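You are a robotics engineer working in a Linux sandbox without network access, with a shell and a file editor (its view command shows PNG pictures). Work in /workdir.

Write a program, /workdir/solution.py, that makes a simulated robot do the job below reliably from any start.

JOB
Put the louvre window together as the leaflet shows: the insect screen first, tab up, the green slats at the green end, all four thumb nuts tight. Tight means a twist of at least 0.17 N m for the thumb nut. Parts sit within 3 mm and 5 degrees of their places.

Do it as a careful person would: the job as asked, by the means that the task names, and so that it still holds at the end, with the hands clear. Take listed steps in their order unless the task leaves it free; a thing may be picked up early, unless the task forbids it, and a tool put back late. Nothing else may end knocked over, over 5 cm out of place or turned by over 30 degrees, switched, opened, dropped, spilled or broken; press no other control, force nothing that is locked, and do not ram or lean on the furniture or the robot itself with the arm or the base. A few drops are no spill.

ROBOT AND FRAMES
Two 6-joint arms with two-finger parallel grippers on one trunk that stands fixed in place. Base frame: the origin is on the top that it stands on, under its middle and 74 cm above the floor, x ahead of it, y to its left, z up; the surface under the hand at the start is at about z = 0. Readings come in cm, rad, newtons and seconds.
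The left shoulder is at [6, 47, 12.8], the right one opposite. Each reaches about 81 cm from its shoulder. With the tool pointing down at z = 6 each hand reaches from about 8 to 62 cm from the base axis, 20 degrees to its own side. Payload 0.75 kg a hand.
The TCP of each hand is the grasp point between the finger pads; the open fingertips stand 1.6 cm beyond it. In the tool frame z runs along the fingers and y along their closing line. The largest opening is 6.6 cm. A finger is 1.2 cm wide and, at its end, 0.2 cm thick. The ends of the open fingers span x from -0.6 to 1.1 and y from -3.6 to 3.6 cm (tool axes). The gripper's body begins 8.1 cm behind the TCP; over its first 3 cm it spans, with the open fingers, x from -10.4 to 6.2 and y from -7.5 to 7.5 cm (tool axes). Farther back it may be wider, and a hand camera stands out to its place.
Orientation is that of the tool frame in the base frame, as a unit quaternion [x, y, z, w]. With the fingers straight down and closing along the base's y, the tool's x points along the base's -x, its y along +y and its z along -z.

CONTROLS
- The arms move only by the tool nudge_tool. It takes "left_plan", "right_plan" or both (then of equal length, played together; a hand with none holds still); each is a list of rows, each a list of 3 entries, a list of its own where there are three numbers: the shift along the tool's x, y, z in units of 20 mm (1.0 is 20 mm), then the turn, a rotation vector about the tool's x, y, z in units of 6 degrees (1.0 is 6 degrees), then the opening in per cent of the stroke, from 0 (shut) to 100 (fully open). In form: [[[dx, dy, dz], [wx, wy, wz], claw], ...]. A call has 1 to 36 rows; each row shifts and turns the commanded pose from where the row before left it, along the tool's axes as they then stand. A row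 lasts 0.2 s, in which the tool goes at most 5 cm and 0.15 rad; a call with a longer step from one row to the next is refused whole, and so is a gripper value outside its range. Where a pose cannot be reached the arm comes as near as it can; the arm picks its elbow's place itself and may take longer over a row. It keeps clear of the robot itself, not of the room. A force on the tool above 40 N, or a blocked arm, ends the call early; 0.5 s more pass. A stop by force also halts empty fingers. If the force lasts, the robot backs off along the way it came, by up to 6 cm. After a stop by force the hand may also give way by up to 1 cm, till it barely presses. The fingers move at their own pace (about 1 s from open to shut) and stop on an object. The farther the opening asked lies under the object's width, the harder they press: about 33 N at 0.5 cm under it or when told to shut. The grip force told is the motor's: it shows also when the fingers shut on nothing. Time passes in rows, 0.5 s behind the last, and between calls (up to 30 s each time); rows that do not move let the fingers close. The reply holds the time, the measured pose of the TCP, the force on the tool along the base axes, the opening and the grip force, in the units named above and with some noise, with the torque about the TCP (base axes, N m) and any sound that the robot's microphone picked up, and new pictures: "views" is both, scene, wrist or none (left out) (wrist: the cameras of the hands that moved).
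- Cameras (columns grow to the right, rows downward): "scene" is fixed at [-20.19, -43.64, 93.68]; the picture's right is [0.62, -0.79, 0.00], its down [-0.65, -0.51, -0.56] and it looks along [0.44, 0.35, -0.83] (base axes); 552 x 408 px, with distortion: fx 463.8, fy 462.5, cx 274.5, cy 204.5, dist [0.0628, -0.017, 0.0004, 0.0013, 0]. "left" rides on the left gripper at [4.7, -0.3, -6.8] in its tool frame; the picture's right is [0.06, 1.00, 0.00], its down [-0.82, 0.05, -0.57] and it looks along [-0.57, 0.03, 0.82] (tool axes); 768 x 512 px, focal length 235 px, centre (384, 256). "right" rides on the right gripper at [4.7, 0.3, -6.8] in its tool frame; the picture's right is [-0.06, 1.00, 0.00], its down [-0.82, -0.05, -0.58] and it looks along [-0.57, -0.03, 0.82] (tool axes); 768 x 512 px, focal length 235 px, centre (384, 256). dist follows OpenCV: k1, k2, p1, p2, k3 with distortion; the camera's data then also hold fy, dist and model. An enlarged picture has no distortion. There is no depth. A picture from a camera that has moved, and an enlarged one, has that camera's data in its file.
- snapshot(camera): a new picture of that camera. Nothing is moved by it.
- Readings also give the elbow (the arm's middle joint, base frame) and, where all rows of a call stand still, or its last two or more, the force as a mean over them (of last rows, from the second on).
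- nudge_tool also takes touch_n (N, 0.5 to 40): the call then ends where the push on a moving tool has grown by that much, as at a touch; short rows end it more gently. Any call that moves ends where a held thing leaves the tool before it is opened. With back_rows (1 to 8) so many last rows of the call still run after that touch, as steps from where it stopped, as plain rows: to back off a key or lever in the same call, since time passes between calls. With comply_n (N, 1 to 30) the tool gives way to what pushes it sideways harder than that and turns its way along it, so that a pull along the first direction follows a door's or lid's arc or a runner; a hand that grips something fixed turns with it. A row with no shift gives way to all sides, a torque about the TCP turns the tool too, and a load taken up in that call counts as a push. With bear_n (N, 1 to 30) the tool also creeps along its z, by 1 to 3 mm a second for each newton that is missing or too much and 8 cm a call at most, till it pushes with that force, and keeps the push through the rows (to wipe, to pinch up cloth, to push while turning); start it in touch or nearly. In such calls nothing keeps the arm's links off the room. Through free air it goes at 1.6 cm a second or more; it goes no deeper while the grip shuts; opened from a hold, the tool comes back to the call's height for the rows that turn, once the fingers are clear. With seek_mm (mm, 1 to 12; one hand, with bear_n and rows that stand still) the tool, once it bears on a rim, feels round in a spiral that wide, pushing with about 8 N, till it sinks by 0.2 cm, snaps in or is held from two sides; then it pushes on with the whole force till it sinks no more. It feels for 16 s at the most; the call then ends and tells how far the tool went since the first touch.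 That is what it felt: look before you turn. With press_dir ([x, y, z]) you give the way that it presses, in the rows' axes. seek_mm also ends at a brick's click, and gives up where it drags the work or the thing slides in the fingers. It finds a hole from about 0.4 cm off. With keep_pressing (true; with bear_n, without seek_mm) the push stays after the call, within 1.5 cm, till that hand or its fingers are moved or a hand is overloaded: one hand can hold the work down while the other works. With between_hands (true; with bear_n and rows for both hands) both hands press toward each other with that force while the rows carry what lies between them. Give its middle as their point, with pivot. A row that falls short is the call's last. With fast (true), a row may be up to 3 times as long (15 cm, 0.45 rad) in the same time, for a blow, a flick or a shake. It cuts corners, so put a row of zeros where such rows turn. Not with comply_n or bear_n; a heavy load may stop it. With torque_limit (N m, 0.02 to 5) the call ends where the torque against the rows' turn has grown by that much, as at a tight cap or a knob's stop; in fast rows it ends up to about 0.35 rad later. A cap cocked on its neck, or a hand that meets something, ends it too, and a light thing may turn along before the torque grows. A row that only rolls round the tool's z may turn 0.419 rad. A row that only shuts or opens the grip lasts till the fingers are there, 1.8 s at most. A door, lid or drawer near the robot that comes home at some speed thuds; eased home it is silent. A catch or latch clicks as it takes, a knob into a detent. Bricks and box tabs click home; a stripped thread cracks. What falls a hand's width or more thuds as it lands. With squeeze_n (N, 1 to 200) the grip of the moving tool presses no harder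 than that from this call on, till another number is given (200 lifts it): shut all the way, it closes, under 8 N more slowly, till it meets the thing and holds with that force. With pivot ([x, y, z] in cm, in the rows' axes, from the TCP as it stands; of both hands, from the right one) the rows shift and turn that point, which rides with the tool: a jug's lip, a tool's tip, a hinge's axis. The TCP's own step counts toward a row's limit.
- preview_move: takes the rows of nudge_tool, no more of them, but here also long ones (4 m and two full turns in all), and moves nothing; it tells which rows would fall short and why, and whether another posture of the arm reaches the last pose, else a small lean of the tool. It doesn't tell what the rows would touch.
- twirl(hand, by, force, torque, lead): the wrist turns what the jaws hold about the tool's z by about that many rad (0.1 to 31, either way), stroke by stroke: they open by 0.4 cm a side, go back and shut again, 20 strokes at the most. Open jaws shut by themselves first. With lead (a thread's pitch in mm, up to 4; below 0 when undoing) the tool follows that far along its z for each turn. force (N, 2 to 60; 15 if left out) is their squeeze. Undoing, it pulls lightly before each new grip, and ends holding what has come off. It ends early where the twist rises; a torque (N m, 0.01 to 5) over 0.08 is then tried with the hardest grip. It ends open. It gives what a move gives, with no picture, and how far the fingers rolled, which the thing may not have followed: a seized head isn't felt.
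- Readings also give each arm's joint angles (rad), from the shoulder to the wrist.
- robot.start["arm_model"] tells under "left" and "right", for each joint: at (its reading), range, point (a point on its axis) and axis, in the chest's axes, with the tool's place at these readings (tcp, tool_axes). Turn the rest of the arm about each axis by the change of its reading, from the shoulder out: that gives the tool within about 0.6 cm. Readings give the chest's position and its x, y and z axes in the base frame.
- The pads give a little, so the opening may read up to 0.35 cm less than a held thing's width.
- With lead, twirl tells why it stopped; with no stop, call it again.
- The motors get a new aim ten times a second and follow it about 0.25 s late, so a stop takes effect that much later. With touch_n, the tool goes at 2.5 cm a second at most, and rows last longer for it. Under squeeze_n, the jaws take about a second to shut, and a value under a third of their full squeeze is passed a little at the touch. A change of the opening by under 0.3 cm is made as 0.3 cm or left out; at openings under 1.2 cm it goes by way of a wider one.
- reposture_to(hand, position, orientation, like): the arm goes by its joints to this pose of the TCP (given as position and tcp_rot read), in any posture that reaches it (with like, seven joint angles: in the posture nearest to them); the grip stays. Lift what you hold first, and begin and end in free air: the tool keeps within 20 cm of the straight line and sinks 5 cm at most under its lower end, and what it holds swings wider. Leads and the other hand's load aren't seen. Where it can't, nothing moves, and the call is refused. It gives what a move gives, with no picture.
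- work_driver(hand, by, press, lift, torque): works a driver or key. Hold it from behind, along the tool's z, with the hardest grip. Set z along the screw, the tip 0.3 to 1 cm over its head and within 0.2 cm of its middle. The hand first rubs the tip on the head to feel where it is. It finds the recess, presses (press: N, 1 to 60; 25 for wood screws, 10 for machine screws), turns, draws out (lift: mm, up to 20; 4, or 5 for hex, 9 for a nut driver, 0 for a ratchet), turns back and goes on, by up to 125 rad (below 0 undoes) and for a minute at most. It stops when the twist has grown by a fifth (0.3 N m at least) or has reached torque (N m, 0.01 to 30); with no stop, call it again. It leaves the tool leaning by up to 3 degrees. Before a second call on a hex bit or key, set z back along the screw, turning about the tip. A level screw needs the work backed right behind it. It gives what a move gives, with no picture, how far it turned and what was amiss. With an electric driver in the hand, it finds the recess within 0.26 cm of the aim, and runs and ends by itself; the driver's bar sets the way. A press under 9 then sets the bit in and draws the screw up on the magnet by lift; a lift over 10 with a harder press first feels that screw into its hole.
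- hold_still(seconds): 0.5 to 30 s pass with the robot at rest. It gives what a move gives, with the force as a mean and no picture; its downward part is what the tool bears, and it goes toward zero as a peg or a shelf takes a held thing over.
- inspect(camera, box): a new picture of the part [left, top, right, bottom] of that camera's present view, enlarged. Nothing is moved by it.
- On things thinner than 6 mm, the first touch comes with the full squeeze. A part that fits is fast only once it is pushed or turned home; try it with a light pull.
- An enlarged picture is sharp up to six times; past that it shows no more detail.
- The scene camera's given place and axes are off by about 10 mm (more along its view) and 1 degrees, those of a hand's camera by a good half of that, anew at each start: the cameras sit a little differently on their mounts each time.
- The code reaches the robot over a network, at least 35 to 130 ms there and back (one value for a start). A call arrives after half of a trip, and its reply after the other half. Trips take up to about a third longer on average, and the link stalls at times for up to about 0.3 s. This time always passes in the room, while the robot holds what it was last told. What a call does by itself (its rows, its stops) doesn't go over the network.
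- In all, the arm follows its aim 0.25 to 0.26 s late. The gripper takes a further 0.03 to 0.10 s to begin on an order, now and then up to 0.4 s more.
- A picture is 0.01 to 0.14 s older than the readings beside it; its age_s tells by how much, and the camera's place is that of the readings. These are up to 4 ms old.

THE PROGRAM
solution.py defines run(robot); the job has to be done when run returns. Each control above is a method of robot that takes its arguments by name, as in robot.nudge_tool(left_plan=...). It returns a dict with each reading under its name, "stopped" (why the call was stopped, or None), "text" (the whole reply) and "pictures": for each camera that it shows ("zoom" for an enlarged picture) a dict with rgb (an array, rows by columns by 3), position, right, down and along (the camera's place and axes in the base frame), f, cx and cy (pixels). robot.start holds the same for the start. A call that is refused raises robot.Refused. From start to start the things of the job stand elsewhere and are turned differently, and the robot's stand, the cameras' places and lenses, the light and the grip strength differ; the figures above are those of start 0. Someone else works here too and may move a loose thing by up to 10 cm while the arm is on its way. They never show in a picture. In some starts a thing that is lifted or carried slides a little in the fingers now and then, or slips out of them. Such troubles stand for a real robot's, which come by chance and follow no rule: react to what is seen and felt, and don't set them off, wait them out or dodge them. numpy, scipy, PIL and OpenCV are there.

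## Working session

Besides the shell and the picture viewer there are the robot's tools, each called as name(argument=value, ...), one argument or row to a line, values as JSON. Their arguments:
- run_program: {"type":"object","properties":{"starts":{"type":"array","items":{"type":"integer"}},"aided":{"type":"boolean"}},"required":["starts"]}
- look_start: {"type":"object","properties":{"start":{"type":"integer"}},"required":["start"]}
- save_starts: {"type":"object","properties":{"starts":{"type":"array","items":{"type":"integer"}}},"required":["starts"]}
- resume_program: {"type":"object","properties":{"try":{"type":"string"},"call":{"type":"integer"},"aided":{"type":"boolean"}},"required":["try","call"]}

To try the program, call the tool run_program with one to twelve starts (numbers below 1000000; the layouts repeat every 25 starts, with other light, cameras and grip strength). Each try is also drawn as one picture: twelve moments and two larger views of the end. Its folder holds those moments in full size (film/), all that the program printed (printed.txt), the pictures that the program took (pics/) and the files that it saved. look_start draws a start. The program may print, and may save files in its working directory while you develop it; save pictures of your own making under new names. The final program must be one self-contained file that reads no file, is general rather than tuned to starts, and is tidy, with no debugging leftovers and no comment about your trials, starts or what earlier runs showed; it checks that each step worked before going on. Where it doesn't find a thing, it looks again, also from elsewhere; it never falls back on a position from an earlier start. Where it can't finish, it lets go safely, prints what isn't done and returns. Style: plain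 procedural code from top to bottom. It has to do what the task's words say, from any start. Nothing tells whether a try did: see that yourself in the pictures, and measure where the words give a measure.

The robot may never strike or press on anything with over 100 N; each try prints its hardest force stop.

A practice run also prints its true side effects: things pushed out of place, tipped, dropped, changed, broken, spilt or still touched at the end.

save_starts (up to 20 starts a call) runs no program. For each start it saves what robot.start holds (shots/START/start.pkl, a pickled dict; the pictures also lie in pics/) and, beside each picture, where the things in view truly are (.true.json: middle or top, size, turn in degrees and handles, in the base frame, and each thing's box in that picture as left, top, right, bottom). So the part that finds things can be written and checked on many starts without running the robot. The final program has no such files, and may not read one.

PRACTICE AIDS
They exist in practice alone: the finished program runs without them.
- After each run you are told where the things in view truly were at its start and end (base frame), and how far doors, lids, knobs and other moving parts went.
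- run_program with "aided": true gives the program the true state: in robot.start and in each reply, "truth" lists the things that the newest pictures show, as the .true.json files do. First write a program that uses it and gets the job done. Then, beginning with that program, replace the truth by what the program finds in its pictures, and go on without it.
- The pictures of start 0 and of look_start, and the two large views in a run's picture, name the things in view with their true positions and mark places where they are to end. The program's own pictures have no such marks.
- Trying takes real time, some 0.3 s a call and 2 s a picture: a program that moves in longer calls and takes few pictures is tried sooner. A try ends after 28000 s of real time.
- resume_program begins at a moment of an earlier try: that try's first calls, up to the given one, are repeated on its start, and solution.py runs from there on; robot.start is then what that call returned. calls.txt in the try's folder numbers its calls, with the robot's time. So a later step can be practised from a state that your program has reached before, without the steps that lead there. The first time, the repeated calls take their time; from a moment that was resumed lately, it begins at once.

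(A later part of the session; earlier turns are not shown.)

```bash
cd /workdir && cat src/g_steps.py src/h_run.py devkit.py build.py x9.py
```

```text
# ---------------------------------------------------------------- the steps of the leaflet

def facing(T, yaw):
    """This pose or its half turn, whichever points more nearly this way."""
    return T if abs(wrap(yaw_of(T) - yaw)) <= np.pi / 2 else T @ flat(0, 0, np.pi)


def laid(part, z):
    """Takes a part that was lost to lie level at this height, under where it was last held."""
    part["T"] = flat(*part["T"][:2, 3], yaw_of(part["T"]), z)


def fit_screen(left, right, frame, screen):
    screen["place"] = inv(frame["T"]) @ facing(frame["T"], 0) @ pose(EZ * LEDGE_H)
    corners, heading = np.array([(x, y, 0) for x, y in oblong(SCREEN_L, SCREEN_W)]), yaw_of(screen["place"])
    if not right["held"]:
        laid(screen, 0)
        find(right, screen, 90 * DEG, [frame])
        lift(right, screen, take(right, screen, upright(0, 0, TIPS + 0.85, 90 * DEG), 3.5, 2 * TAB_HALF[0], [frame]))
    bring(right, frame, flat(0, 0, heading, STUD_TOP + 1.5))
    watch(left, frame["T"][:3, 3] + EZ * 6, -70 * DEG, 42 * DEG, 35)
    relate(frame, screen, right, left)
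    enter(right, frame, left, flat(0, 0, heading, FRAME_H), EY, corners)
    enter(right, frame, left, flat(0, 0, heading, RAIL_H), EX, corners, guided=True)
    leave(right, frame, left, corners, 3.0)
    park(left)


def survey_rack(left, frame):
    """Finds the board with the slats; gives it with its slats in the order of fitting, the green ones first."""
    slats = [{"kind": "slat", "mix": ANY, "number": number} for number in range(6)]
    rack = {"kind": "rack", "shape": rack_shape(slats), "T": flat(*frame["T"][:2, 3] + (0, 24), -90 * DEG)}
    for yaw in (-45, -20, -65):
        view = find(left, rack, yaw * DEG, [frame])
        greens = np.array([greenness(view, rack["seen"] @ slot(slat["number"])) for slat in slats])
        order = np.argsort(-greens)
        dev_log("greens", greens) #DEV
        if np.isfinite(greens).all() and greens[order[1]] - greens[order[2]] > 0.12:
            rack["slats"] = [slats[k] for k in [*sorted(order[:2]), *sorted(order[2:])]]
            for k, slat in enumerate(rack["slats"]):
                mix = GREEN if k < 2 else ANY
                slat.update(mix=mix, shape=slat_shape(mix), place=groove(k))
            return rack
    raise RuntimeError("the green slats cannot be told from the white ones")


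def greenness(view, T):
    """How green the face of a slat at this pose looks."""
    points = apply(T, [(x, 0, SLAT[2] - 0.5) for x in np.linspace(-7.5, 7.5, 30)])
    columns, rows = np.clip(project(view, points)[0], 0, np.array(view["mask"].shape[::-1]) - 1).astype(int).T
    colours = view["image"][rows, columns][~view["mask"][rows, columns]]
    return np.median((colours[:, 1] - colours[:, 0]) / (colours.mean(1) + 10)) if len(colours) > 4 else np.nan


def groove(k, out=0.0):
    """The pose in the frame of a slat in the k-th groove from the green end, drawn out by so much."""
    return pose(GROOVE_END - k * GROOVE_PITCH * EX - out * GROOVE_DOWN, np.column_stack([EY, -GROOVE_UP, -GROOVE_DOWN]))


def turn_frame(right, frame, rack):
    """Slides the frame round till its grooves slope away from the left arm, which can then reach into them."""
    edge = apply(rack["T"], [(x, y, 0) for x, y in oblong(*BOARD_HALF)])[:, 1].min()
    goal = flat(25, min(edge - FRAME_L - 1.8, -4), -90 * DEG)
    for _ in range(3):
        side = -np.sign(frame["T"][1, 1] + 0.3 * frame["T"][0, 1])
        grip = take(right, frame, upright(0, side * STUD_Y, FRAME_H - 0.4, np.pi), 5.5, FRAME_W - LINER_IN)
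        stages = [right["tool"] @ grip, goal]
        if gap(*stages)[1] > 20 * DEG:
            stages[1:1] = [flat(25, edge - 22, yaw) for yaw in (yaw_of(frame["T"]), yaw_of(goal))]
        follow(right, [T @ inv(grip) for A, B in zip(stages, stages[1:]) for T in straight(A, B, 1.0)], free=False)
        let_go(right, 5.5)
        move(right, shifted(right["tool"], EZ * 7))
        frame["T"] = goal
        find(right, frame, 90 * DEG)
        dev_log("turned", frame["T"][:2, 3], yaw_of(frame["T"]) / DEG, "goal", goal[:2, 3]) #DEV
        if gap(frame["T"], goal)[0] < 1.5 and gap(frame["T"], goal)[1] < 8 * DEG:
            return
    raise RuntimeError("the frame could not be turned")


def fit_slat(left, right, frame, rack, k):
    slat, ends = rack["slats"][k], np.array([(e * SLAT[0], 0, 0) for e in (1, -1)])
    rack["shape"] = rack_shape(rack["slats"][k:])
    grasp = slot(slat["number"]) @ upright(-2.3, 0, SLAT[2] - 1.4, 0)
    if not left["held"]:
        lift(left, slat, take(left, rack, grasp, 2.4, 2 * SLAT[1], [frame, *mounted(frame)]) @ slot(slat["number"]))
    bring(left, frame, groove(k, 9))
    watch(right, apply(frame["T"], groove(k, 8.6)[:3, 3] + EZ * 2), 110 * DEG, (50 if k < 5 else 38) * DEG, 24)
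    relate(frame, slat, left, right)
    mouth = (FRAME_H - GROOVE_END[2]) / np.sin(GROOVE_SLOPE)
    enter(left, frame, right, groove(k, mouth), EX, ends, bias=(0, 0.12, 0))
    leave(left, frame, right, ends + EZ * SLAT[2], 1.5)


def fit_strip(left, right, frame, strip, side):
    strip["place"], flush = [flat(0, side * STUD_Y, np.pi, z) for z in (FRAME_H, STUD_TOP)]
    holes = np.array([(e * STUD_X, 0, 0) for e in (1, -1)])
    if not right["held"]:
        laid(strip, STRIP_REST)
        find(right, strip, 45 * DEG, [frame, *mounted(frame)])
        strip["T"] = facing(strip["T"], 0)
        lift(right, strip, take(right, strip, upright(-2.2, 0, TIPS + 0.05, 0), 4.0, 2 * STRIP[1]))
    bring(right, frame, flush @ pose(EZ * 2))
    watch(left, apply(frame["T"], (-2, side * STUD_Y, STUD_TOP)), (-50 if side > 0 else -115) * DEG, 42 * DEG, 28)
    relate(frame, strip, right, left)
    enter(right, frame, left, flush, EX, holes, aside=(-0.1, 0.1, 0))
    leave(right, frame, left, holes, 4.0)
    park(left)


def survey_nuts(left, rack, others, wanted):
    """Looks round the board till so many nuts are seen on the table."""
    nuts, model = [], {"kind": "nut", "shape": nut_shape()}
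    for x, y, yaw in ((3, 15, -10), (20, 8, -20), (-16, 8, -60), (-8, 17, -25), (13, 17, -10), (-22, -2, -80), (20, -3, -35)):
        centre = rack["T"][:3, 3] + (x, y, 0)
        centre[0] = max(centre[0], 8)
        watch(left, centre, yaw * DEG, 72 * DEG, 32)
        for T, _, _ in sightings(look(left)[0], dict(model, T=pose(centre)), others, 20):
            if all(gap(T, nut["T"])[0] > 2 for nut in nuts):
                nuts.append(dict(model, T=T))
        if len(nuts) >= wanted:
            return nuts
    raise RuntimeError("a thumb nut was not found")


def nut_yaw(arm, nut, rack, nuts):
    """The way to turn the hand over a nut so that the fingers have the most room."""
    def room(yaw):
        fingers = apply(nut["T"] @ flat(0, 0, yaw), [(0, 2.3, 0), (0, -2.3, 0)])
        board = np.linalg.norm(np.maximum(np.abs(apply(inv(rack["T"]), fingers)[:, :2]) - BOARD_HALF, 0), axis=1).min()
        near = [np.linalg.norm(fingers - other["T"][:3, 3], axis=1).min() - NUT_R for other in nuts if other is not nut]
        return min(board, *near, 2.5) - 0.3 * abs(yaw - bearing)

    bearing = np.arctan2(*(nut["T"][:3, 3] - arm["shoulder"])[1::-1])
    return max(bearing + np.arange(-75, 76, 15) * DEG, key=room)


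def take_nut(arm, nut, yaw, others, radius=13):
    lift(arm, nut, take(arm, nut, upright(0, 0, TIPS + 0.35, yaw), 4.0, 2 * NUT_R, others, radius))


def nut_place(arm, frame, stud, z):
    """The pose in the frame of the held nut over a point, with the hand's camera looking along the frame."""
    turned = flat(0, 0, 0 if arm["side"] > 0 else np.pi) @ upright(0, 0, 0, 0) @ arm["grip"]
    return flat(*stud, yaw_of(turned), z)


def pass_nut(left, right, frame, nut):
    """The left hand sets its nut down on a cover strip, where the right hand takes it."""
    nut["place"] = nut_place(left, frame, (-4, -STUD_Y), FRAME_H + STRIP[2])
    bring(left, frame, nut["place"] @ pose(EZ * 3))
    watch_nut(right, frame, nut)
    relate(frame, nut, left, right)
    settle(left, tool_for(left, frame, nut["place"] @ pose(EZ * 0.4)), -EZ, np.zeros((1, 3)), (0.2, 0.2, 0.3), 3)
    move(left, tool_for(left, frame, nut["place"] @ pose(-EZ * 0.15)), step=0.3, free=False)
    let_go(left, 4.0)
    move(left, shifted(left["tool"], EZ * 4), step=1)
    park(left)
    nut["T"] = flat(*(frame["T"] @ nut["place"])[:2, 3], 0, FRAME_H + STRIP[2])
    take_nut(right, nut, 90 * DEG, [frame, *mounted(frame)], 3)


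def watch_nut(watcher, frame, nut):
    target = apply(frame["T"], nut["place"][:3, 3])
    watch(watcher, target, np.arctan2(target[1] - 48 * watcher["side"], target[0] - 27), 28 * DEG, 27)


def start_nut(arm, frame, watcher, flush):
    """Presses the held nut lightly onto the pointed tip of its stud."""
    nut = arm["held"]
    for change in ((0, 0), (0, 0), (0.1, 0), (-0.1, 0), (0, 0.1), (0, -0.1)):
        aim = flush @ pose((*change, 0))
        settle(arm, tool_for(arm, frame, aim @ pose(EZ * 0.4)), -EZ, arm["grip"][None, :3, 3], (0.07, 0.07, 0.3), 6)
        move(arm, tool_for(arm, frame, aim @ pose(-EZ * 0.4)), step=0.3, free=False)
        offset = (inv(flush) @ relate(frame, nut, arm, watcher))[:3, 3]
        dev_log("started", offset, DEV["reply"][arm["name"] + "_ft_force"]) #DEV
        if np.hypot(*offset[:2]) < 0.22 and offset[2] < -0.09:
            return
        move(arm, shifted(arm["tool"], EZ * 1.5), step=0.5, free=False)
        relate(frame, nut, arm, watcher)
    raise RuntimeError("a nut does not go onto its stud")


def regrip_nut(arm, base, angle):
    """Opens, rolls back to this angle and grips the nut again, whose base is at that height. An odd number of
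    quarter turns between two grips keeps the hand centred on it."""
    centre = np.append(arm["tool"][:2, 3], base + TIPS + 0.4)
    let_go(arm, 4.8)
    roll(arm, angle)
    if np.abs(arm["tool"][:3, 3] - centre).max() > 0.25:
        settle(arm, pose(centre, arm["tool"][:3, :3]), -0.5 * EZ, np.zeros((1, 3)), (0.15, 0.15, 0.2), 4)
    set_grip(arm, 0)
    return arm["width"] > 2 * NUT_R - 0.25


def tighten(arm, frame):
    """Screws the nut down stroke by stroke; gives the twist that it takes in the end."""
    sense, torque = np.sign(arm["axis"][5] @ arm["home"][:3, 2]), arm["name"] + "_torque"
    seat, base = frame["seen"][2, 3] + FRAME_H + STRIP[2], frame["seen"][2, 3] + STUD_TOP - 0.2
    arm["held"] = None
    for stroke in range(14):
        start = arm["q"][5]
        reply = roll(arm, 2.3 * sense, 0.2, torque_limit=0.14)
        base = max(base - abs(arm["q"][5] - start) * PITCH, seat)
        dev_log("stroke", arm["tool"][:3, 3], arm["q"][5], arm["width"], reply[arm["name"] + "_ft_force"], reply[torque]) #DEV
        if reply["stopped"] or reply[torque][2] > TIGHT:
            break
        if not regrip_nut(arm, base, -2.3 * sense):
            return 0.0
        if stroke < 1:
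            move(arm, shifted(arm["tool"], -EZ * 0.15), free=False)
    twists = []
    for _ in range(4):
        for _ in range(2):
            twists.append(roll(arm, arm["aim"][5] + 0.2 * sense, 0.1)[torque][2])
            dev_log("twist", twists, arm["tool"][:3, 3], arm["q"][5], arm["width"]) #DEV
            if twists[-1] > 2 * TIGHT:
                return twists[-1]
        if not regrip_nut(arm, base, arm["q"][5] - np.copysign(np.pi / 2, arm["q"][5])):
            break
    return max(twists)


def fit_nut(left, right, frame, rack, nuts, stud):
    others = [frame, *mounted(frame)]
    nut = nuts[0]
    if not left["held"] and not right["held"]:
        laid(nut, 0)
        take_nut(left, nut, nut_yaw(left, nut, rack, nuts), others)
    target = apply(frame["T"], (*stud, 0))
    arm, watcher = sorted((left, right), key=lambda hand: np.linalg.norm(target - hand["shoulder"]))
    if arm is right and left["held"]:
        pass_nut(left, right, frame, nut)
    nut["place"], flush = [nut_place(arm, frame, stud, z) for z in (FRAME_H + STRIP[2], STUD_TOP)]
    bring(arm, frame, flush @ pose(EZ * 3))
    watch_nut(watcher, frame, nut)
    relate(frame, nut, arm, watcher)
    start_nut(arm, frame, watcher, flush)
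    twist_reached = tighten(arm, frame)
    let_go(arm, 4.0)
    nut["T"] = flat(*arm["tool"][:2, 3], 0, frame["seen"][2, 3] + FRAME_H + STRIP[2])
    frame["seen"] = shifted(frame["seen"], (nut["T"] - frame["seen"] @ nut["place"])[:3, 3])
    move(arm, shifted(arm["tool"], EZ * 3), step=1)
    place = relate(frame, nut, arm, watcher)
    dev_log("nut done", twist_reached, (place - nut["place"])[:3, 3]) #DEV
    if twist_reached < 1.3 * TIGHT or gap(place, nut["place"])[0] > 0.3:
        raise RuntimeError("a nut is not tight")
    build_in(frame, nuts.pop(0))
    frame["T"] = flat(*frame["seen"][:2, 3], yaw_of(frame["seen"]))
    park(right)


def regroup(arms, frame):
    """Takes both hands out of the way and looks where the frame is."""
    for arm in arms:
        if not arm["held"]:
            set_grip(arm, min(arm["width"] + 1.5, STROKE))
        park(arm)
    looker = arms[0] if arms[1]["held"] else arms[1]
    find(looker, frame, -looker["side"] * 80 * DEG)
    park(looker)


def persist(step, left, right, frame, *things):
    """Does a step, and begins it anew where it goes wrong."""
    for tries in range(4):
        try:
            if tries:
                regroup((left, right), frame)
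            return step(left, right, frame, *things)
        except RuntimeError as trouble:
            last = trouble
            dev_log("NOTE retry", trouble) #DEV
    raise last


def run(robot):
    left, right = arms = wake(robot)
    frame = {"kind": "frame", "shape": frame_shape(), "T": flat(31, -5, 0), "parts": []}
    cell = {"arms": arms, "frame": frame} #DEV
    try:
        calibrate(arms, frame)
        dev_save("cal", cell) #DEV
        rack = survey_rack(left, frame)
        cell["rack"] = rack #DEV
        park(left)
        screen = {"kind": "screen", "shape": screen_shape(), "T": flat(*frame["T"][:2, 3] - (0, 23), 0)}
        persist(fit_screen, left, right, frame, screen)
        dev_save("screen", cell) #DEV
        turn_frame(right, frame, rack)
        park(right)
        for k in range(6):
            dev_save(f"slat{k}", cell) #DEV
            persist(fit_slat, left, right, frame, rack, k)
        park(left)
        for side in (1, -1):
            dev_save(f"strip{side}", cell) #DEV
            strip = {"kind": "strip", "shape": strip_shape(), "T": flat(36, frame["T"][1, 3] - 36, 0, STRIP_REST)}
            persist(fit_strip, left, right, frame, strip, side)
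        park(right)
        dev_save("strips", cell) #DEV
        nuts = survey_nuts(left, rack, [frame, *mounted(frame)], 4)
        cell["nuts"] = nuts #DEV
        for stud in ((-STUD_X, STUD_Y), (STUD_X, -STUD_Y), (STUD_X, STUD_Y), (-STUD_X, -STUD_Y)):
            dev_save(f"nut{4 - len(nuts)}", cell) #DEV
            persist(fit_nut, left, right, frame, rack, nuts, stud)
        park(left)
        print("The louvre window is together.")
    except (RuntimeError, robot.Refused) as trouble:
        print("Not finished:", trouble)
        dev_log("FAILED", trouble) #DEV
    dev_summary() #DEV
import pickle,time,os,json,sys
np.set_printoptions(precision=2,suppress=True,linewidth=250)
DEV=dict(n=0,time=0,calls=0,truth=None,pics=0)
def _fmt(x):
    if isinstance(x,(float,np.floating)): return f'{x:.2f}'
    if isinstance(x,np.ndarray): return '['+' '.join(_fmt(v) for v in x)+']'
    if isinstance(x,(list,tuple)): return '('+' '.join(_fmt(v) for v in x)+')'
    return str(x)
def dev_log(*a):
    with open('log.txt','a') as f: f.write(f"{DEV['calls']:4d} {DEV['time']:6.1f} "+' '.join(_fmt(x) for x in a)+'\n')
def dev_reply(arm,reply):
    DEV['time']=reply.get('time',0);DEV['calls']+=1;DEV['reply']=reply
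    if reply.get('truth'): DEV['truth']=reply['truth']
    with open('replies.txt','a') as f: f.write(f"--- {DEV['calls']} {arm['name']} "+' | '.join(l for l in reply['text'].split('\n') if not l.startswith((arm['other']['name']+'_',arm['other']['name']+' joints','chest')))+'\n')
def dev_draw(views,sought,others=(),tag=''):
    os.makedirs('o',exist_ok=True);ims=[]
    for view in views:
        im=(255*(view['image'].clip(0,255)/255)**0.75).astype(np.uint8)[:,:,::-1].copy()
        im[view['mask']]=im[view['mask']]//4*3+np.array([30,0,0],np.uint8)
        for t in sought:
            P,px,n,m=visible_edges(view,t,list(sought)+list(others))
            if not len(P): continue
            o,s=edge_candidates(view,px,n,m,3);mt=(s*np.exp(-.5*(o/0.8)**2)).max(1)
            for p,k in zip(px,mt): cv2.circle(im,tuple((p*16).astype(int)),12,(0,255,0) if k>.4 else (0,0,255),-1,cv2.LINE_AA,4)
        ims.append(im[::-1,::-1])
    DEV['n']+=1
    name=f"o/{DEV['calls']:04d}_{DEV['n']%10}{tag}"
    cv2.imwrite(name+'.jpg',np.hstack(ims),[1,92])
    slim=lambda ts:[{k:v for k,v in t.items() if k in('kind','T','place','mix')} for t in ts]
    pickle.dump(([dict(v,image=cv2.imencode('.png',v['image'].round().clip(0,255).astype(np.uint8))[1],mask=np.packbits(v['mask']),size=v['mask'].shape) for v in views],slim(sought),slim(others),DEV['truth']),open(name+'.pkl','wb'))
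def dev_save(name,cell):
    arms=cell['arms'];robot=arms[0]['robot']
    for a in arms: a['robot']=None
    pickle.dump((cell,DEV['calls']),open(f'state_{name}.pkl','wb'))
    for a in arms: a['robot']=robot
    dev_log('SAVED',name)
def dev_load(path,robot):
    cell,DEV['calls']=pickle.load(open(path,'rb'))
    for a in cell['arms']: a['robot']=robot
    return cell
def dev_truth(*names):
    for t in DEV['truth'] or []:
        if any(n in t['name'] for n in names): dev_log('   TRUE',t['name'],t['centre'],t['yaw'],t['tilt'],t['foot_top_z'])

def dev_summary():
    L=open('log.txt').read().split('\n')
    n=lambda w:sum(w in l for l in L)
    print('twists',[l.split()[4] for l in L if 'nut done' in l],'entered',n('entered'),'gripped',n('gripped'),'started',n('started'),'|',' ; '.join(l[:100] for l in L if ('STOP' in l and 'torque grew' not in l) or 'FAILED' in l or 'NOTE' in l))

def dev_slat_truth(near,name='slat'):
    ts=[t for t in DEV['truth'] if t['name'].endswith(name)]
    t=min(ts,key=lambda t:np.hypot(*(np.array(t['centre'][:2])-near[:2]))-10*(t['tilt']>8))
    return t['centre'],t['yaw'],t['tilt'],t['foot_top_z']
import glob,sys,re
final=len(sys.argv)>1 and sys.argv[1]=='final'
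parts=[open(f).read() for f in sorted(glob.glob('/workdir/src/[a-y]_*.py'))]
s=''.join(parts)
if final:
    s='\n'.join(l for l in s.split('\n') if '#DEV' not in l)
else:
    s+='\n\n'+open('/workdir/devkit.py').read()
    if len(sys.argv)>1: s+='\n\n'+open(sys.argv[1]).read()
open('/workdir/solution.py','w').write(s)
compile(s,'solution.py','exec')
def run(robot):
    cell=dev_load('/workdir/runs/034_start8/state_slat0.pkl',robot)
    (left,right),frame,rack=cell['arms'],cell['frame'],cell['rack']
    slat=rack['slats'][0]
    grasp = slot(slat["number"]) @ upright(0, 0, SLAT[2] + 0.6, 0)
    lift(left, slat, take(left, rack, grasp, 2.4, 2 * SLAT[1], [frame]) @ slot(slat["number"]))
    T0=rack['seen']@slot(slat['number'])
    move(left,T0@pose((0,-0.5,1.7),turn(EX*14*DEG))@inv(left["grip"]),step=0.6,free=False)
    let_go(left,2.4)
    move(left,shifted(left['tool'],EZ*8))
    watch(left,T0[:3,3],-90*DEG,60*DEG,25)
    dev_draw(look(left),[])
    print(dev_slat_truth(T0[:3,3]),T0[:3,3])
    dev_save('lean',cell)
    # leaning pose by geometry
    L=T0@pose((0,0,1.2),turn(EX*52*DEG))
    slat['T']=L
    press=L@pose((-1,0.15,2.6))
    left['opening']=0
    tool=lambda p:upright(*p[:2],p[2]+TIPS,yaw_of(T0))
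    p=press[:3,3]
    travel(left,tool(p+EZ*4))
    settle(left,tool(p+EZ*0.6),-EZ,np.zeros((1,3)),(0.2,0.2,0.2),3)
    def go(p):
        r=move(left,tool(p),step=0.4,free=False)
        dev_draw(look(left),[])
        print((left['tool'][:3,3]-EZ*TIPS-p).round(2),r['left_ft_force'],dev_slat_truth(T0[:3,3]))
    p=p-EZ*0.3; go(p)
    p=p+L[:3,2]*0.9; go(p)
    for k in range(3):
        p=p-L[:3,0]*2.5; go(p)
    go(p+EZ*5)
    dev_save('dragged',cell)
```

View /workdir/start0/pics/000_scene.png

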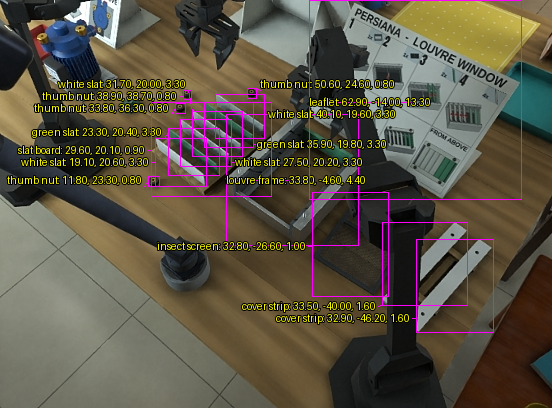

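```bash
cd /workdir && cat ed.py rp.py dv.py mont.py && ls runs | tail -30 && ls runs/037_start8 runs/037_start8/o && cat runs/037_start8/log.txt | tail -20
```

```text
def sub(p,a,b):
    p='/workdir/src/'+p;s=open(p).read();assert s.count(a)>=1,(p,a);open(p,'w').write(s.replace(a,b))
def cut(p,a,b,new):
    p='/workdir/src/'+p;s=open(p).read();i=s.index(a);j=s.index(b,i) if b else len(s);open(p,'w').write(s[:i]+new+s[j:])
import sys,re
run,a,b=sys.argv[1],int(sys.argv[2]),int(sys.argv[3])
for l in open(f'/workdir/runs/{run}/replies.txt'):
    m=re.match(r'--- (\d+) (\w+)',l)
    if not m or not a<=int(m[1])<=b: continue
    g=lambda k:(re.search(k+r': ([^|]*)',l) or [0,''])[1].strip()
    ex=[p.strip() for p in l.split('|') if not re.match(r'\s*(---.*time|left_|right_|left joints|right joints)',p)]
    print(m[1],m[2][0],g('time'),g('_position'),'F',g('_ft_force'),'T',g('_torque'),'w',g('_width'),g('angles'),' '.join(ex)[:200])
import pickle,glob,json,time,os
for _f in ['a_base','b_shapes','c_vision']: exec(open(f'/workdir/src/{_f}.py').read())
from mont import mont
np.set_printoptions(precision=2,suppress=True,linewidth=200)
def rpose(r,h): return pose(r[h+'_position'],Rotation.from_quat(r[h+'_tcp_rot']).as_matrix())
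def mkview(pic):
    R=Rotation.from_matrix(np.array([pic['right'],pic['down'],pic['along']]).T).as_matrix()
    im=cv2.GaussianBlur(np.asarray(pic['rgb']).astype(np.float32),(0,0),0.6)
    return dict(T=pose(pic['position'],R),f=pic['f'],centre=np.array([pic['cx'],pic['cy']])-.5,image=im,mask=np.zeros(im.shape[:2],bool))
def draw(view,sought,others=(),scale=1.0,rot=True):
    im=(255*(view['image'].clip(0,255)/255)**0.7).astype(np.uint8)[:,:,::-1].copy()
    im[view['mask']]=im[view['mask']]//2+np.array([40,0,0],np.uint8)
    im=cv2.resize(im,None,fx=scale,fy=scale,interpolation=cv2.INTER_CUBIC)
    for t in sought:
        P,px,n,m=visible_edges(view,t,list(sought)+list(others))
        if not len(P): continue
        o,s=edge_candidates(view,px,n,m,3);mt=(s*np.exp(-.5*(o/0.8)**2)).max(1)
        for p,k in zip(px,mt):
            cv2.circle(im,tuple((((p+.5)*scale-.5)*16).astype(int)),int(14),(0,255,0) if k>.4 else (0,0,255),-1,cv2.LINE_AA,4)
    return im[::-1,::-1].copy() if rot else im
def calib(s,h):
    tool=rpose(s,h);best=None
    th=dict(T=tool,shape=finger_shape(s[h+'_width']))
    for dz in (-1,0,1):
        v=mkview(s['pictures'][h]);T0=v['T'].copy();v['T']=v['T']@pose((0,0,dz))
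        q=fit([v],[th],[freedom([v],v['T'],(.6,.6,.6),0)],reach=50)
        q=fit([v],[th],[freedom([v],v['T'],.2,.6*DEG)],reach=8)
        if best is None or q[0][0]>best[0]: best=(q[0][0],v)
    return inv(T0)@best[1]['T']
def truth(k):
    out={}
    for f in glob.glob(f'/workdir/shots/{k}/pics/*.true.json'):
        d=json.load(open(f)); d=d if isinstance(d,list) else d['things']
        for t in d: out[(t['name'],tuple(t['centre']))]=t
    return list(out.values())
SH=dict(frame=frame_shape(),screen=screen_shape(),green=slat_shape(GREEN),white=slat_shape(BRIGHT),strip=strip_shape(),nut=nut_shape())
def true_things(ts):
    out=[]
    for t in ts:
        c=t['centre'];y=t['yaw']*DEG;n=t['name']
        if n=='louvre frame': out.append(dict(kind='frame',T=flat(c[0],c[1],y+np.pi/2)))
        if n=='insect screen': out.append(dict(kind='screen',T=flat(c[0],c[1],y+np.pi/2,t['foot_top_z'][0])))
        if n.endswith(' slat'): out.append(dict(kind=n.split()[0],T=flat(c[0],c[1],y,c[2]-2.8)))
        if n=='cover strip': out.append(dict(kind='strip',T=flat(c[0],c[1],y+np.pi/2,c[2]-.4)))
        if n=='thumb nut': out.append(dict(kind='nut',T=flat(c[0],c[1],y,t['foot_top_z'][0])))
        if n=='slat board': out.append(dict(kind='board',T=flat(c[0],c[1],y),shape=dict(edges=None,boxes=np.array([[(-9.7,-12.2,0),(9.7,12.2,1.8)]]))))
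    for t in out:
        if 'shape' not in t: t['shape']=SH[t['kind']]
    return out

def load_o(path):
    views,sought,others,tr=pickle.load(open(path,'rb'))
    for v in views:
        v['image']=cv2.imdecode(v['image'],1).astype(np.float32);v['mask']=np.unpackbits(v['mask'])[:v['size'][0]*v['size'][1]].reshape(v['size']).astype(bool)
    for t in sought+others:
        k=t['kind'];t['shape']=SH.get(k) or SH.get(t.get('colour'),None)
    return views,sought,others,tr
import sys,cv2,numpy as np
# usage: mont.py out cols scale [rot] files...
def mont(files,out,cols=2,scale=1.0,rot=False,label=True):
    ims=[]
    for f in files:
        im=cv2.imread(f) if isinstance(f,str) else f
        if rot: im=im[::-1,::-1].copy()
        im=cv2.resize(im,None,fx=scale,fy=scale,interpolation=cv2.INTER_AREA if scale<1 else cv2.INTER_CUBIC)
        if label and isinstance(f,str): cv2.putText(im,'/'.join(f.split('/')[-3:]).replace('pics/',''),(4,14),0,0.45,(0,255,255),1)
        ims.append(im)
    h=max(i.shape[0] for i in ims);w=max(i.shape[1] for i in ims)
    rows=(len(ims)+cols-1)//cols
    M=np.zeros((rows*h,cols*w,3),np.uint8)
    for k,i in enumerate(ims): M[k//cols*h:k//cols*h+i.shape[0],k%cols*w:k%cols*w+i.shape[1]]=i
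    cv2.imwrite(out,M)
if __name__=='__main__':
    a=sys.argv[1:]
    rot=a[3]=='rot'
    mont(a[4:] if rot else a[3:],a[0],int(a[1]),float(a[2]),rot)
032_start3
032_start4
033_start10
033_start11
033_start12
033_start13
033_start14
033_start5
033_start6
033_start7
033_start8
033_start9
034_start10
034_start11
034_start13
034_start14
034_start2
034_start3
034_start4
034_start5
034_start6
034_start7
034_start8
034_start9
035_start2
035_start5
035_start8
035_start9
036_start8
037_start8
runs/037_start8:
calls.txt
film
film.png
log.txt
o
pics
printed.txt
replies.txt
solution.py
state_dragged.pkl
state_lean.pkl

runs/037_start8/o:
0098_1.jpg
0098_1.pkl
0101_2.jpg
0101_2.pkl
0110_3.jpg
0110_3.pkl
0116_4.jpg
0116_4.pkl
0118_5.jpg
0118_5.pkl
0120_6.jpg
0120_6.pkl
0122_7.jpg
0122_7.pkl
0124_8.jpg
0124_8.pkl
0126_9.jpg
0126_9.pkl
  98  221.0 spot rack 90.75 ((0.93 166 [27.35 20.79] -96.55) (0.93 166 [27.35 20.80] -96.52) (0.83 166 [27.69 23.83] -96.53))
  99  224.3   settle [0.02 0.13 0.07] [2.87 0.65 1.95 2.04 -0.75 1.01]
 101  226.0 spot rack 50.60 ((0.88 92 [27.33 20.76] -96.49))
 102  227.5 gripped rack 0.21 [0.02 -0.09 0.05]
 110  239.6 SAVED lean
 113  245.8   settle [0.03 0.04 0.02] [-1.62 0.21 0.52 -0.43 -0.87 -1.89]
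 126  265.2 SAVED dragged
```

```bash
cd /workdir && for d in runs/03[1-4]_*; do echo "== $d $(grep -c gripped $d/log.txt) $(tail -1 $d/log.txt | cut -c1-60)"; grep -E "NOTE|FAILED" $d/log.txt | cut -c1-150; done
```

```text
== runs/031_start0 6  593 1235.6 relate nut ((0.78 470) (0.54 78)) off place [0.1
== runs/032_start1 18  716 1440.2 nut done 0.42 [0.05 -0.08 -0.01]
== runs/032_start2 6  213  437.9 FAILED it found no way there; nothing moved
 213  437.9 FAILED it found no way there; nothing moved
== runs/032_start3 3  153  301.2 FAILED the rack could not be gripped
 153  301.2 FAILED the rack could not be gripped
== runs/032_start4 3  161  310.5 FAILED the rack could not be gripped
 161  310.5 FAILED the rack could not be gripped
== runs/033_start10 0   80  169.6 FAILED the screen was not found
  80  169.6 FAILED the screen was not found
== runs/033_start11 10  280  564.5 FAILED the strip is not where it should be
 280  564.5 FAILED the strip is not where it should be
== runs/033_start12 16  652 1327.4 nut done 0.35 [0.05 -0.04 0.01]
== runs/033_start13 8  230  457.4 FAILED the slat is not where it should be
 230  457.4 FAILED the slat is not where it should be
== runs/033_start14 1   69  148.3 FAILED the screen is not where it should be
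  69  148.3 FAILED the screen is not where it should be
== runs/033_start5 8  228  468.9 FAILED the slat is not where it should be
 228  468.9 FAILED the slat is not where it should be
== runs/033_start6 8  226  469.0 FAILED the slat is not where it should be
 226  469.0 FAILED the slat is not where it should be
== runs/033_start7 7  229  455.2 FAILED the rack could not be gripped
 229  455.2 FAILED the rack could not be gripped
== runs/033_start8 8  249  504.8 FAILED the slat does not go home
 249  504.8 FAILED the slat does not go home
== runs/033_start9 7  209  437.4 FAILED the slat is not where it should be
 209  437.4 FAILED the slat is not where it should be
== runs/034_start10 18  753 1511.1 nut done 0.30 [0.03 0.05 0.00]
== runs/034_start11 16  653 1345.4 nut done 0.45 [0.05 -0.00 0.01]
 310  635.8 NOTE moved nut [39.49 36.24] [46.24 30.84]
 485 1000.9 NOTE moved nut [46.11 30.71] [41.78 29.64]
== runs/034_start13 16  660 1301.6 nut done 0.36 [0.06 -0.04 0.05]
 109  235.8 NOTE slid slat [-0.47 -0.02 -1.56] [-0.31 3.97 0.45]
== runs/034_start14 16  787 1519.5 nut done 0.33 [0.08 -0.11 -0.01]
 249  486.2 NOTE retry the slat does not go home
 289  559.3 NOTE retry the slat does not go home
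 304  595.5 NOTE slid slat [0.36 -0.02 -0.50] [0.98 -2.61 -0.05]
== runs/034_start2 9  299  633.2 FAILED the strip is not where it should be
 254  523.6 NOTE retry the strip is not where it should be
 269  560.1 NOTE retry the strip is not where it should be
 284  596.8 NOTE retry the strip is not where it should be
 299  633.2 NOTE retry the strip is not where it should be
 299  633.2 FAILED the strip is not where it should be
== runs/034_start3 8  276  588.4 FAILED the slat is not where it should be
 231  478.2 NOTE retry the slat is not where it should be
 246  514.8 NOTE retry the slat is not where it should be
 261  551.5 NOTE retry the slat is not where it should be
 276  588.4 NOTE retry the slat is not where it should be
 276  588.4 FAILED the slat is not where it should be
== runs/034_start4 18  698 1398.3 nut done 0.37 [0.06 -0.08 0.02]
  53  121.5 NOTE moved screen [35.17 -24.91] [32.39 -26.27]
 111  230.9 NOTE lost slat [24.05 22.73 15.64] from [24.03 22.60 5.89]
 111  230.9 NOTE retry the slat slipped out of the fingers
 149  301.6 NOTE slid slat [-0.91 0.01 0.79] [0.03 4.14 0.04]
 314  616.2 NOTE lost strip [31.86 -46.27 12.33] from [31.99 -46.28 2.89]
 314  616.2 NOTE retry the strip slipped out of the fingers
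== runs/034_start5 16  628 1308.0 nut done 0.36 [0.04 0.05 0.03]
 297  607.9 NOTE moved nut [35.52 33.91] [41.13 32.99]
== runs/034_start6 8  289  631.5 FAILED the slat is not where it should be
 206  438.8 NOTE retry the slat is not where it should be
 244  521.5 NOTE retry the slat is not where it should be
 259  558.3 NOTE retry the slat is not where it should be
 274  595.0 NOTE retry the slat is not where it should be
 289  631.5 NOTE retry the slat is not where it should be
 289  631.5 FAILED the slat is not where it should be
== runs/034_start7 44  892 1683.3 FAILED the nut could not be gripped
 643 1282.3 NOTE retry the nut could not be gripped
 726 1415.6 NOTE retry the nut could not be gripped
 809 1549.6 NOTE retry the nut could not be gripped
 892 1683.3 NOTE retry the nut could not be gripped
 892 1683.3 FAILED the nut could not be gripped
== runs/034_start8 16  638 1348.4 nut done 0.36 [0.05 0.02 0.03]
== runs/034_start9 16  651 1376.0 nut done 0.35 [0.06 0.02 0.04]
```

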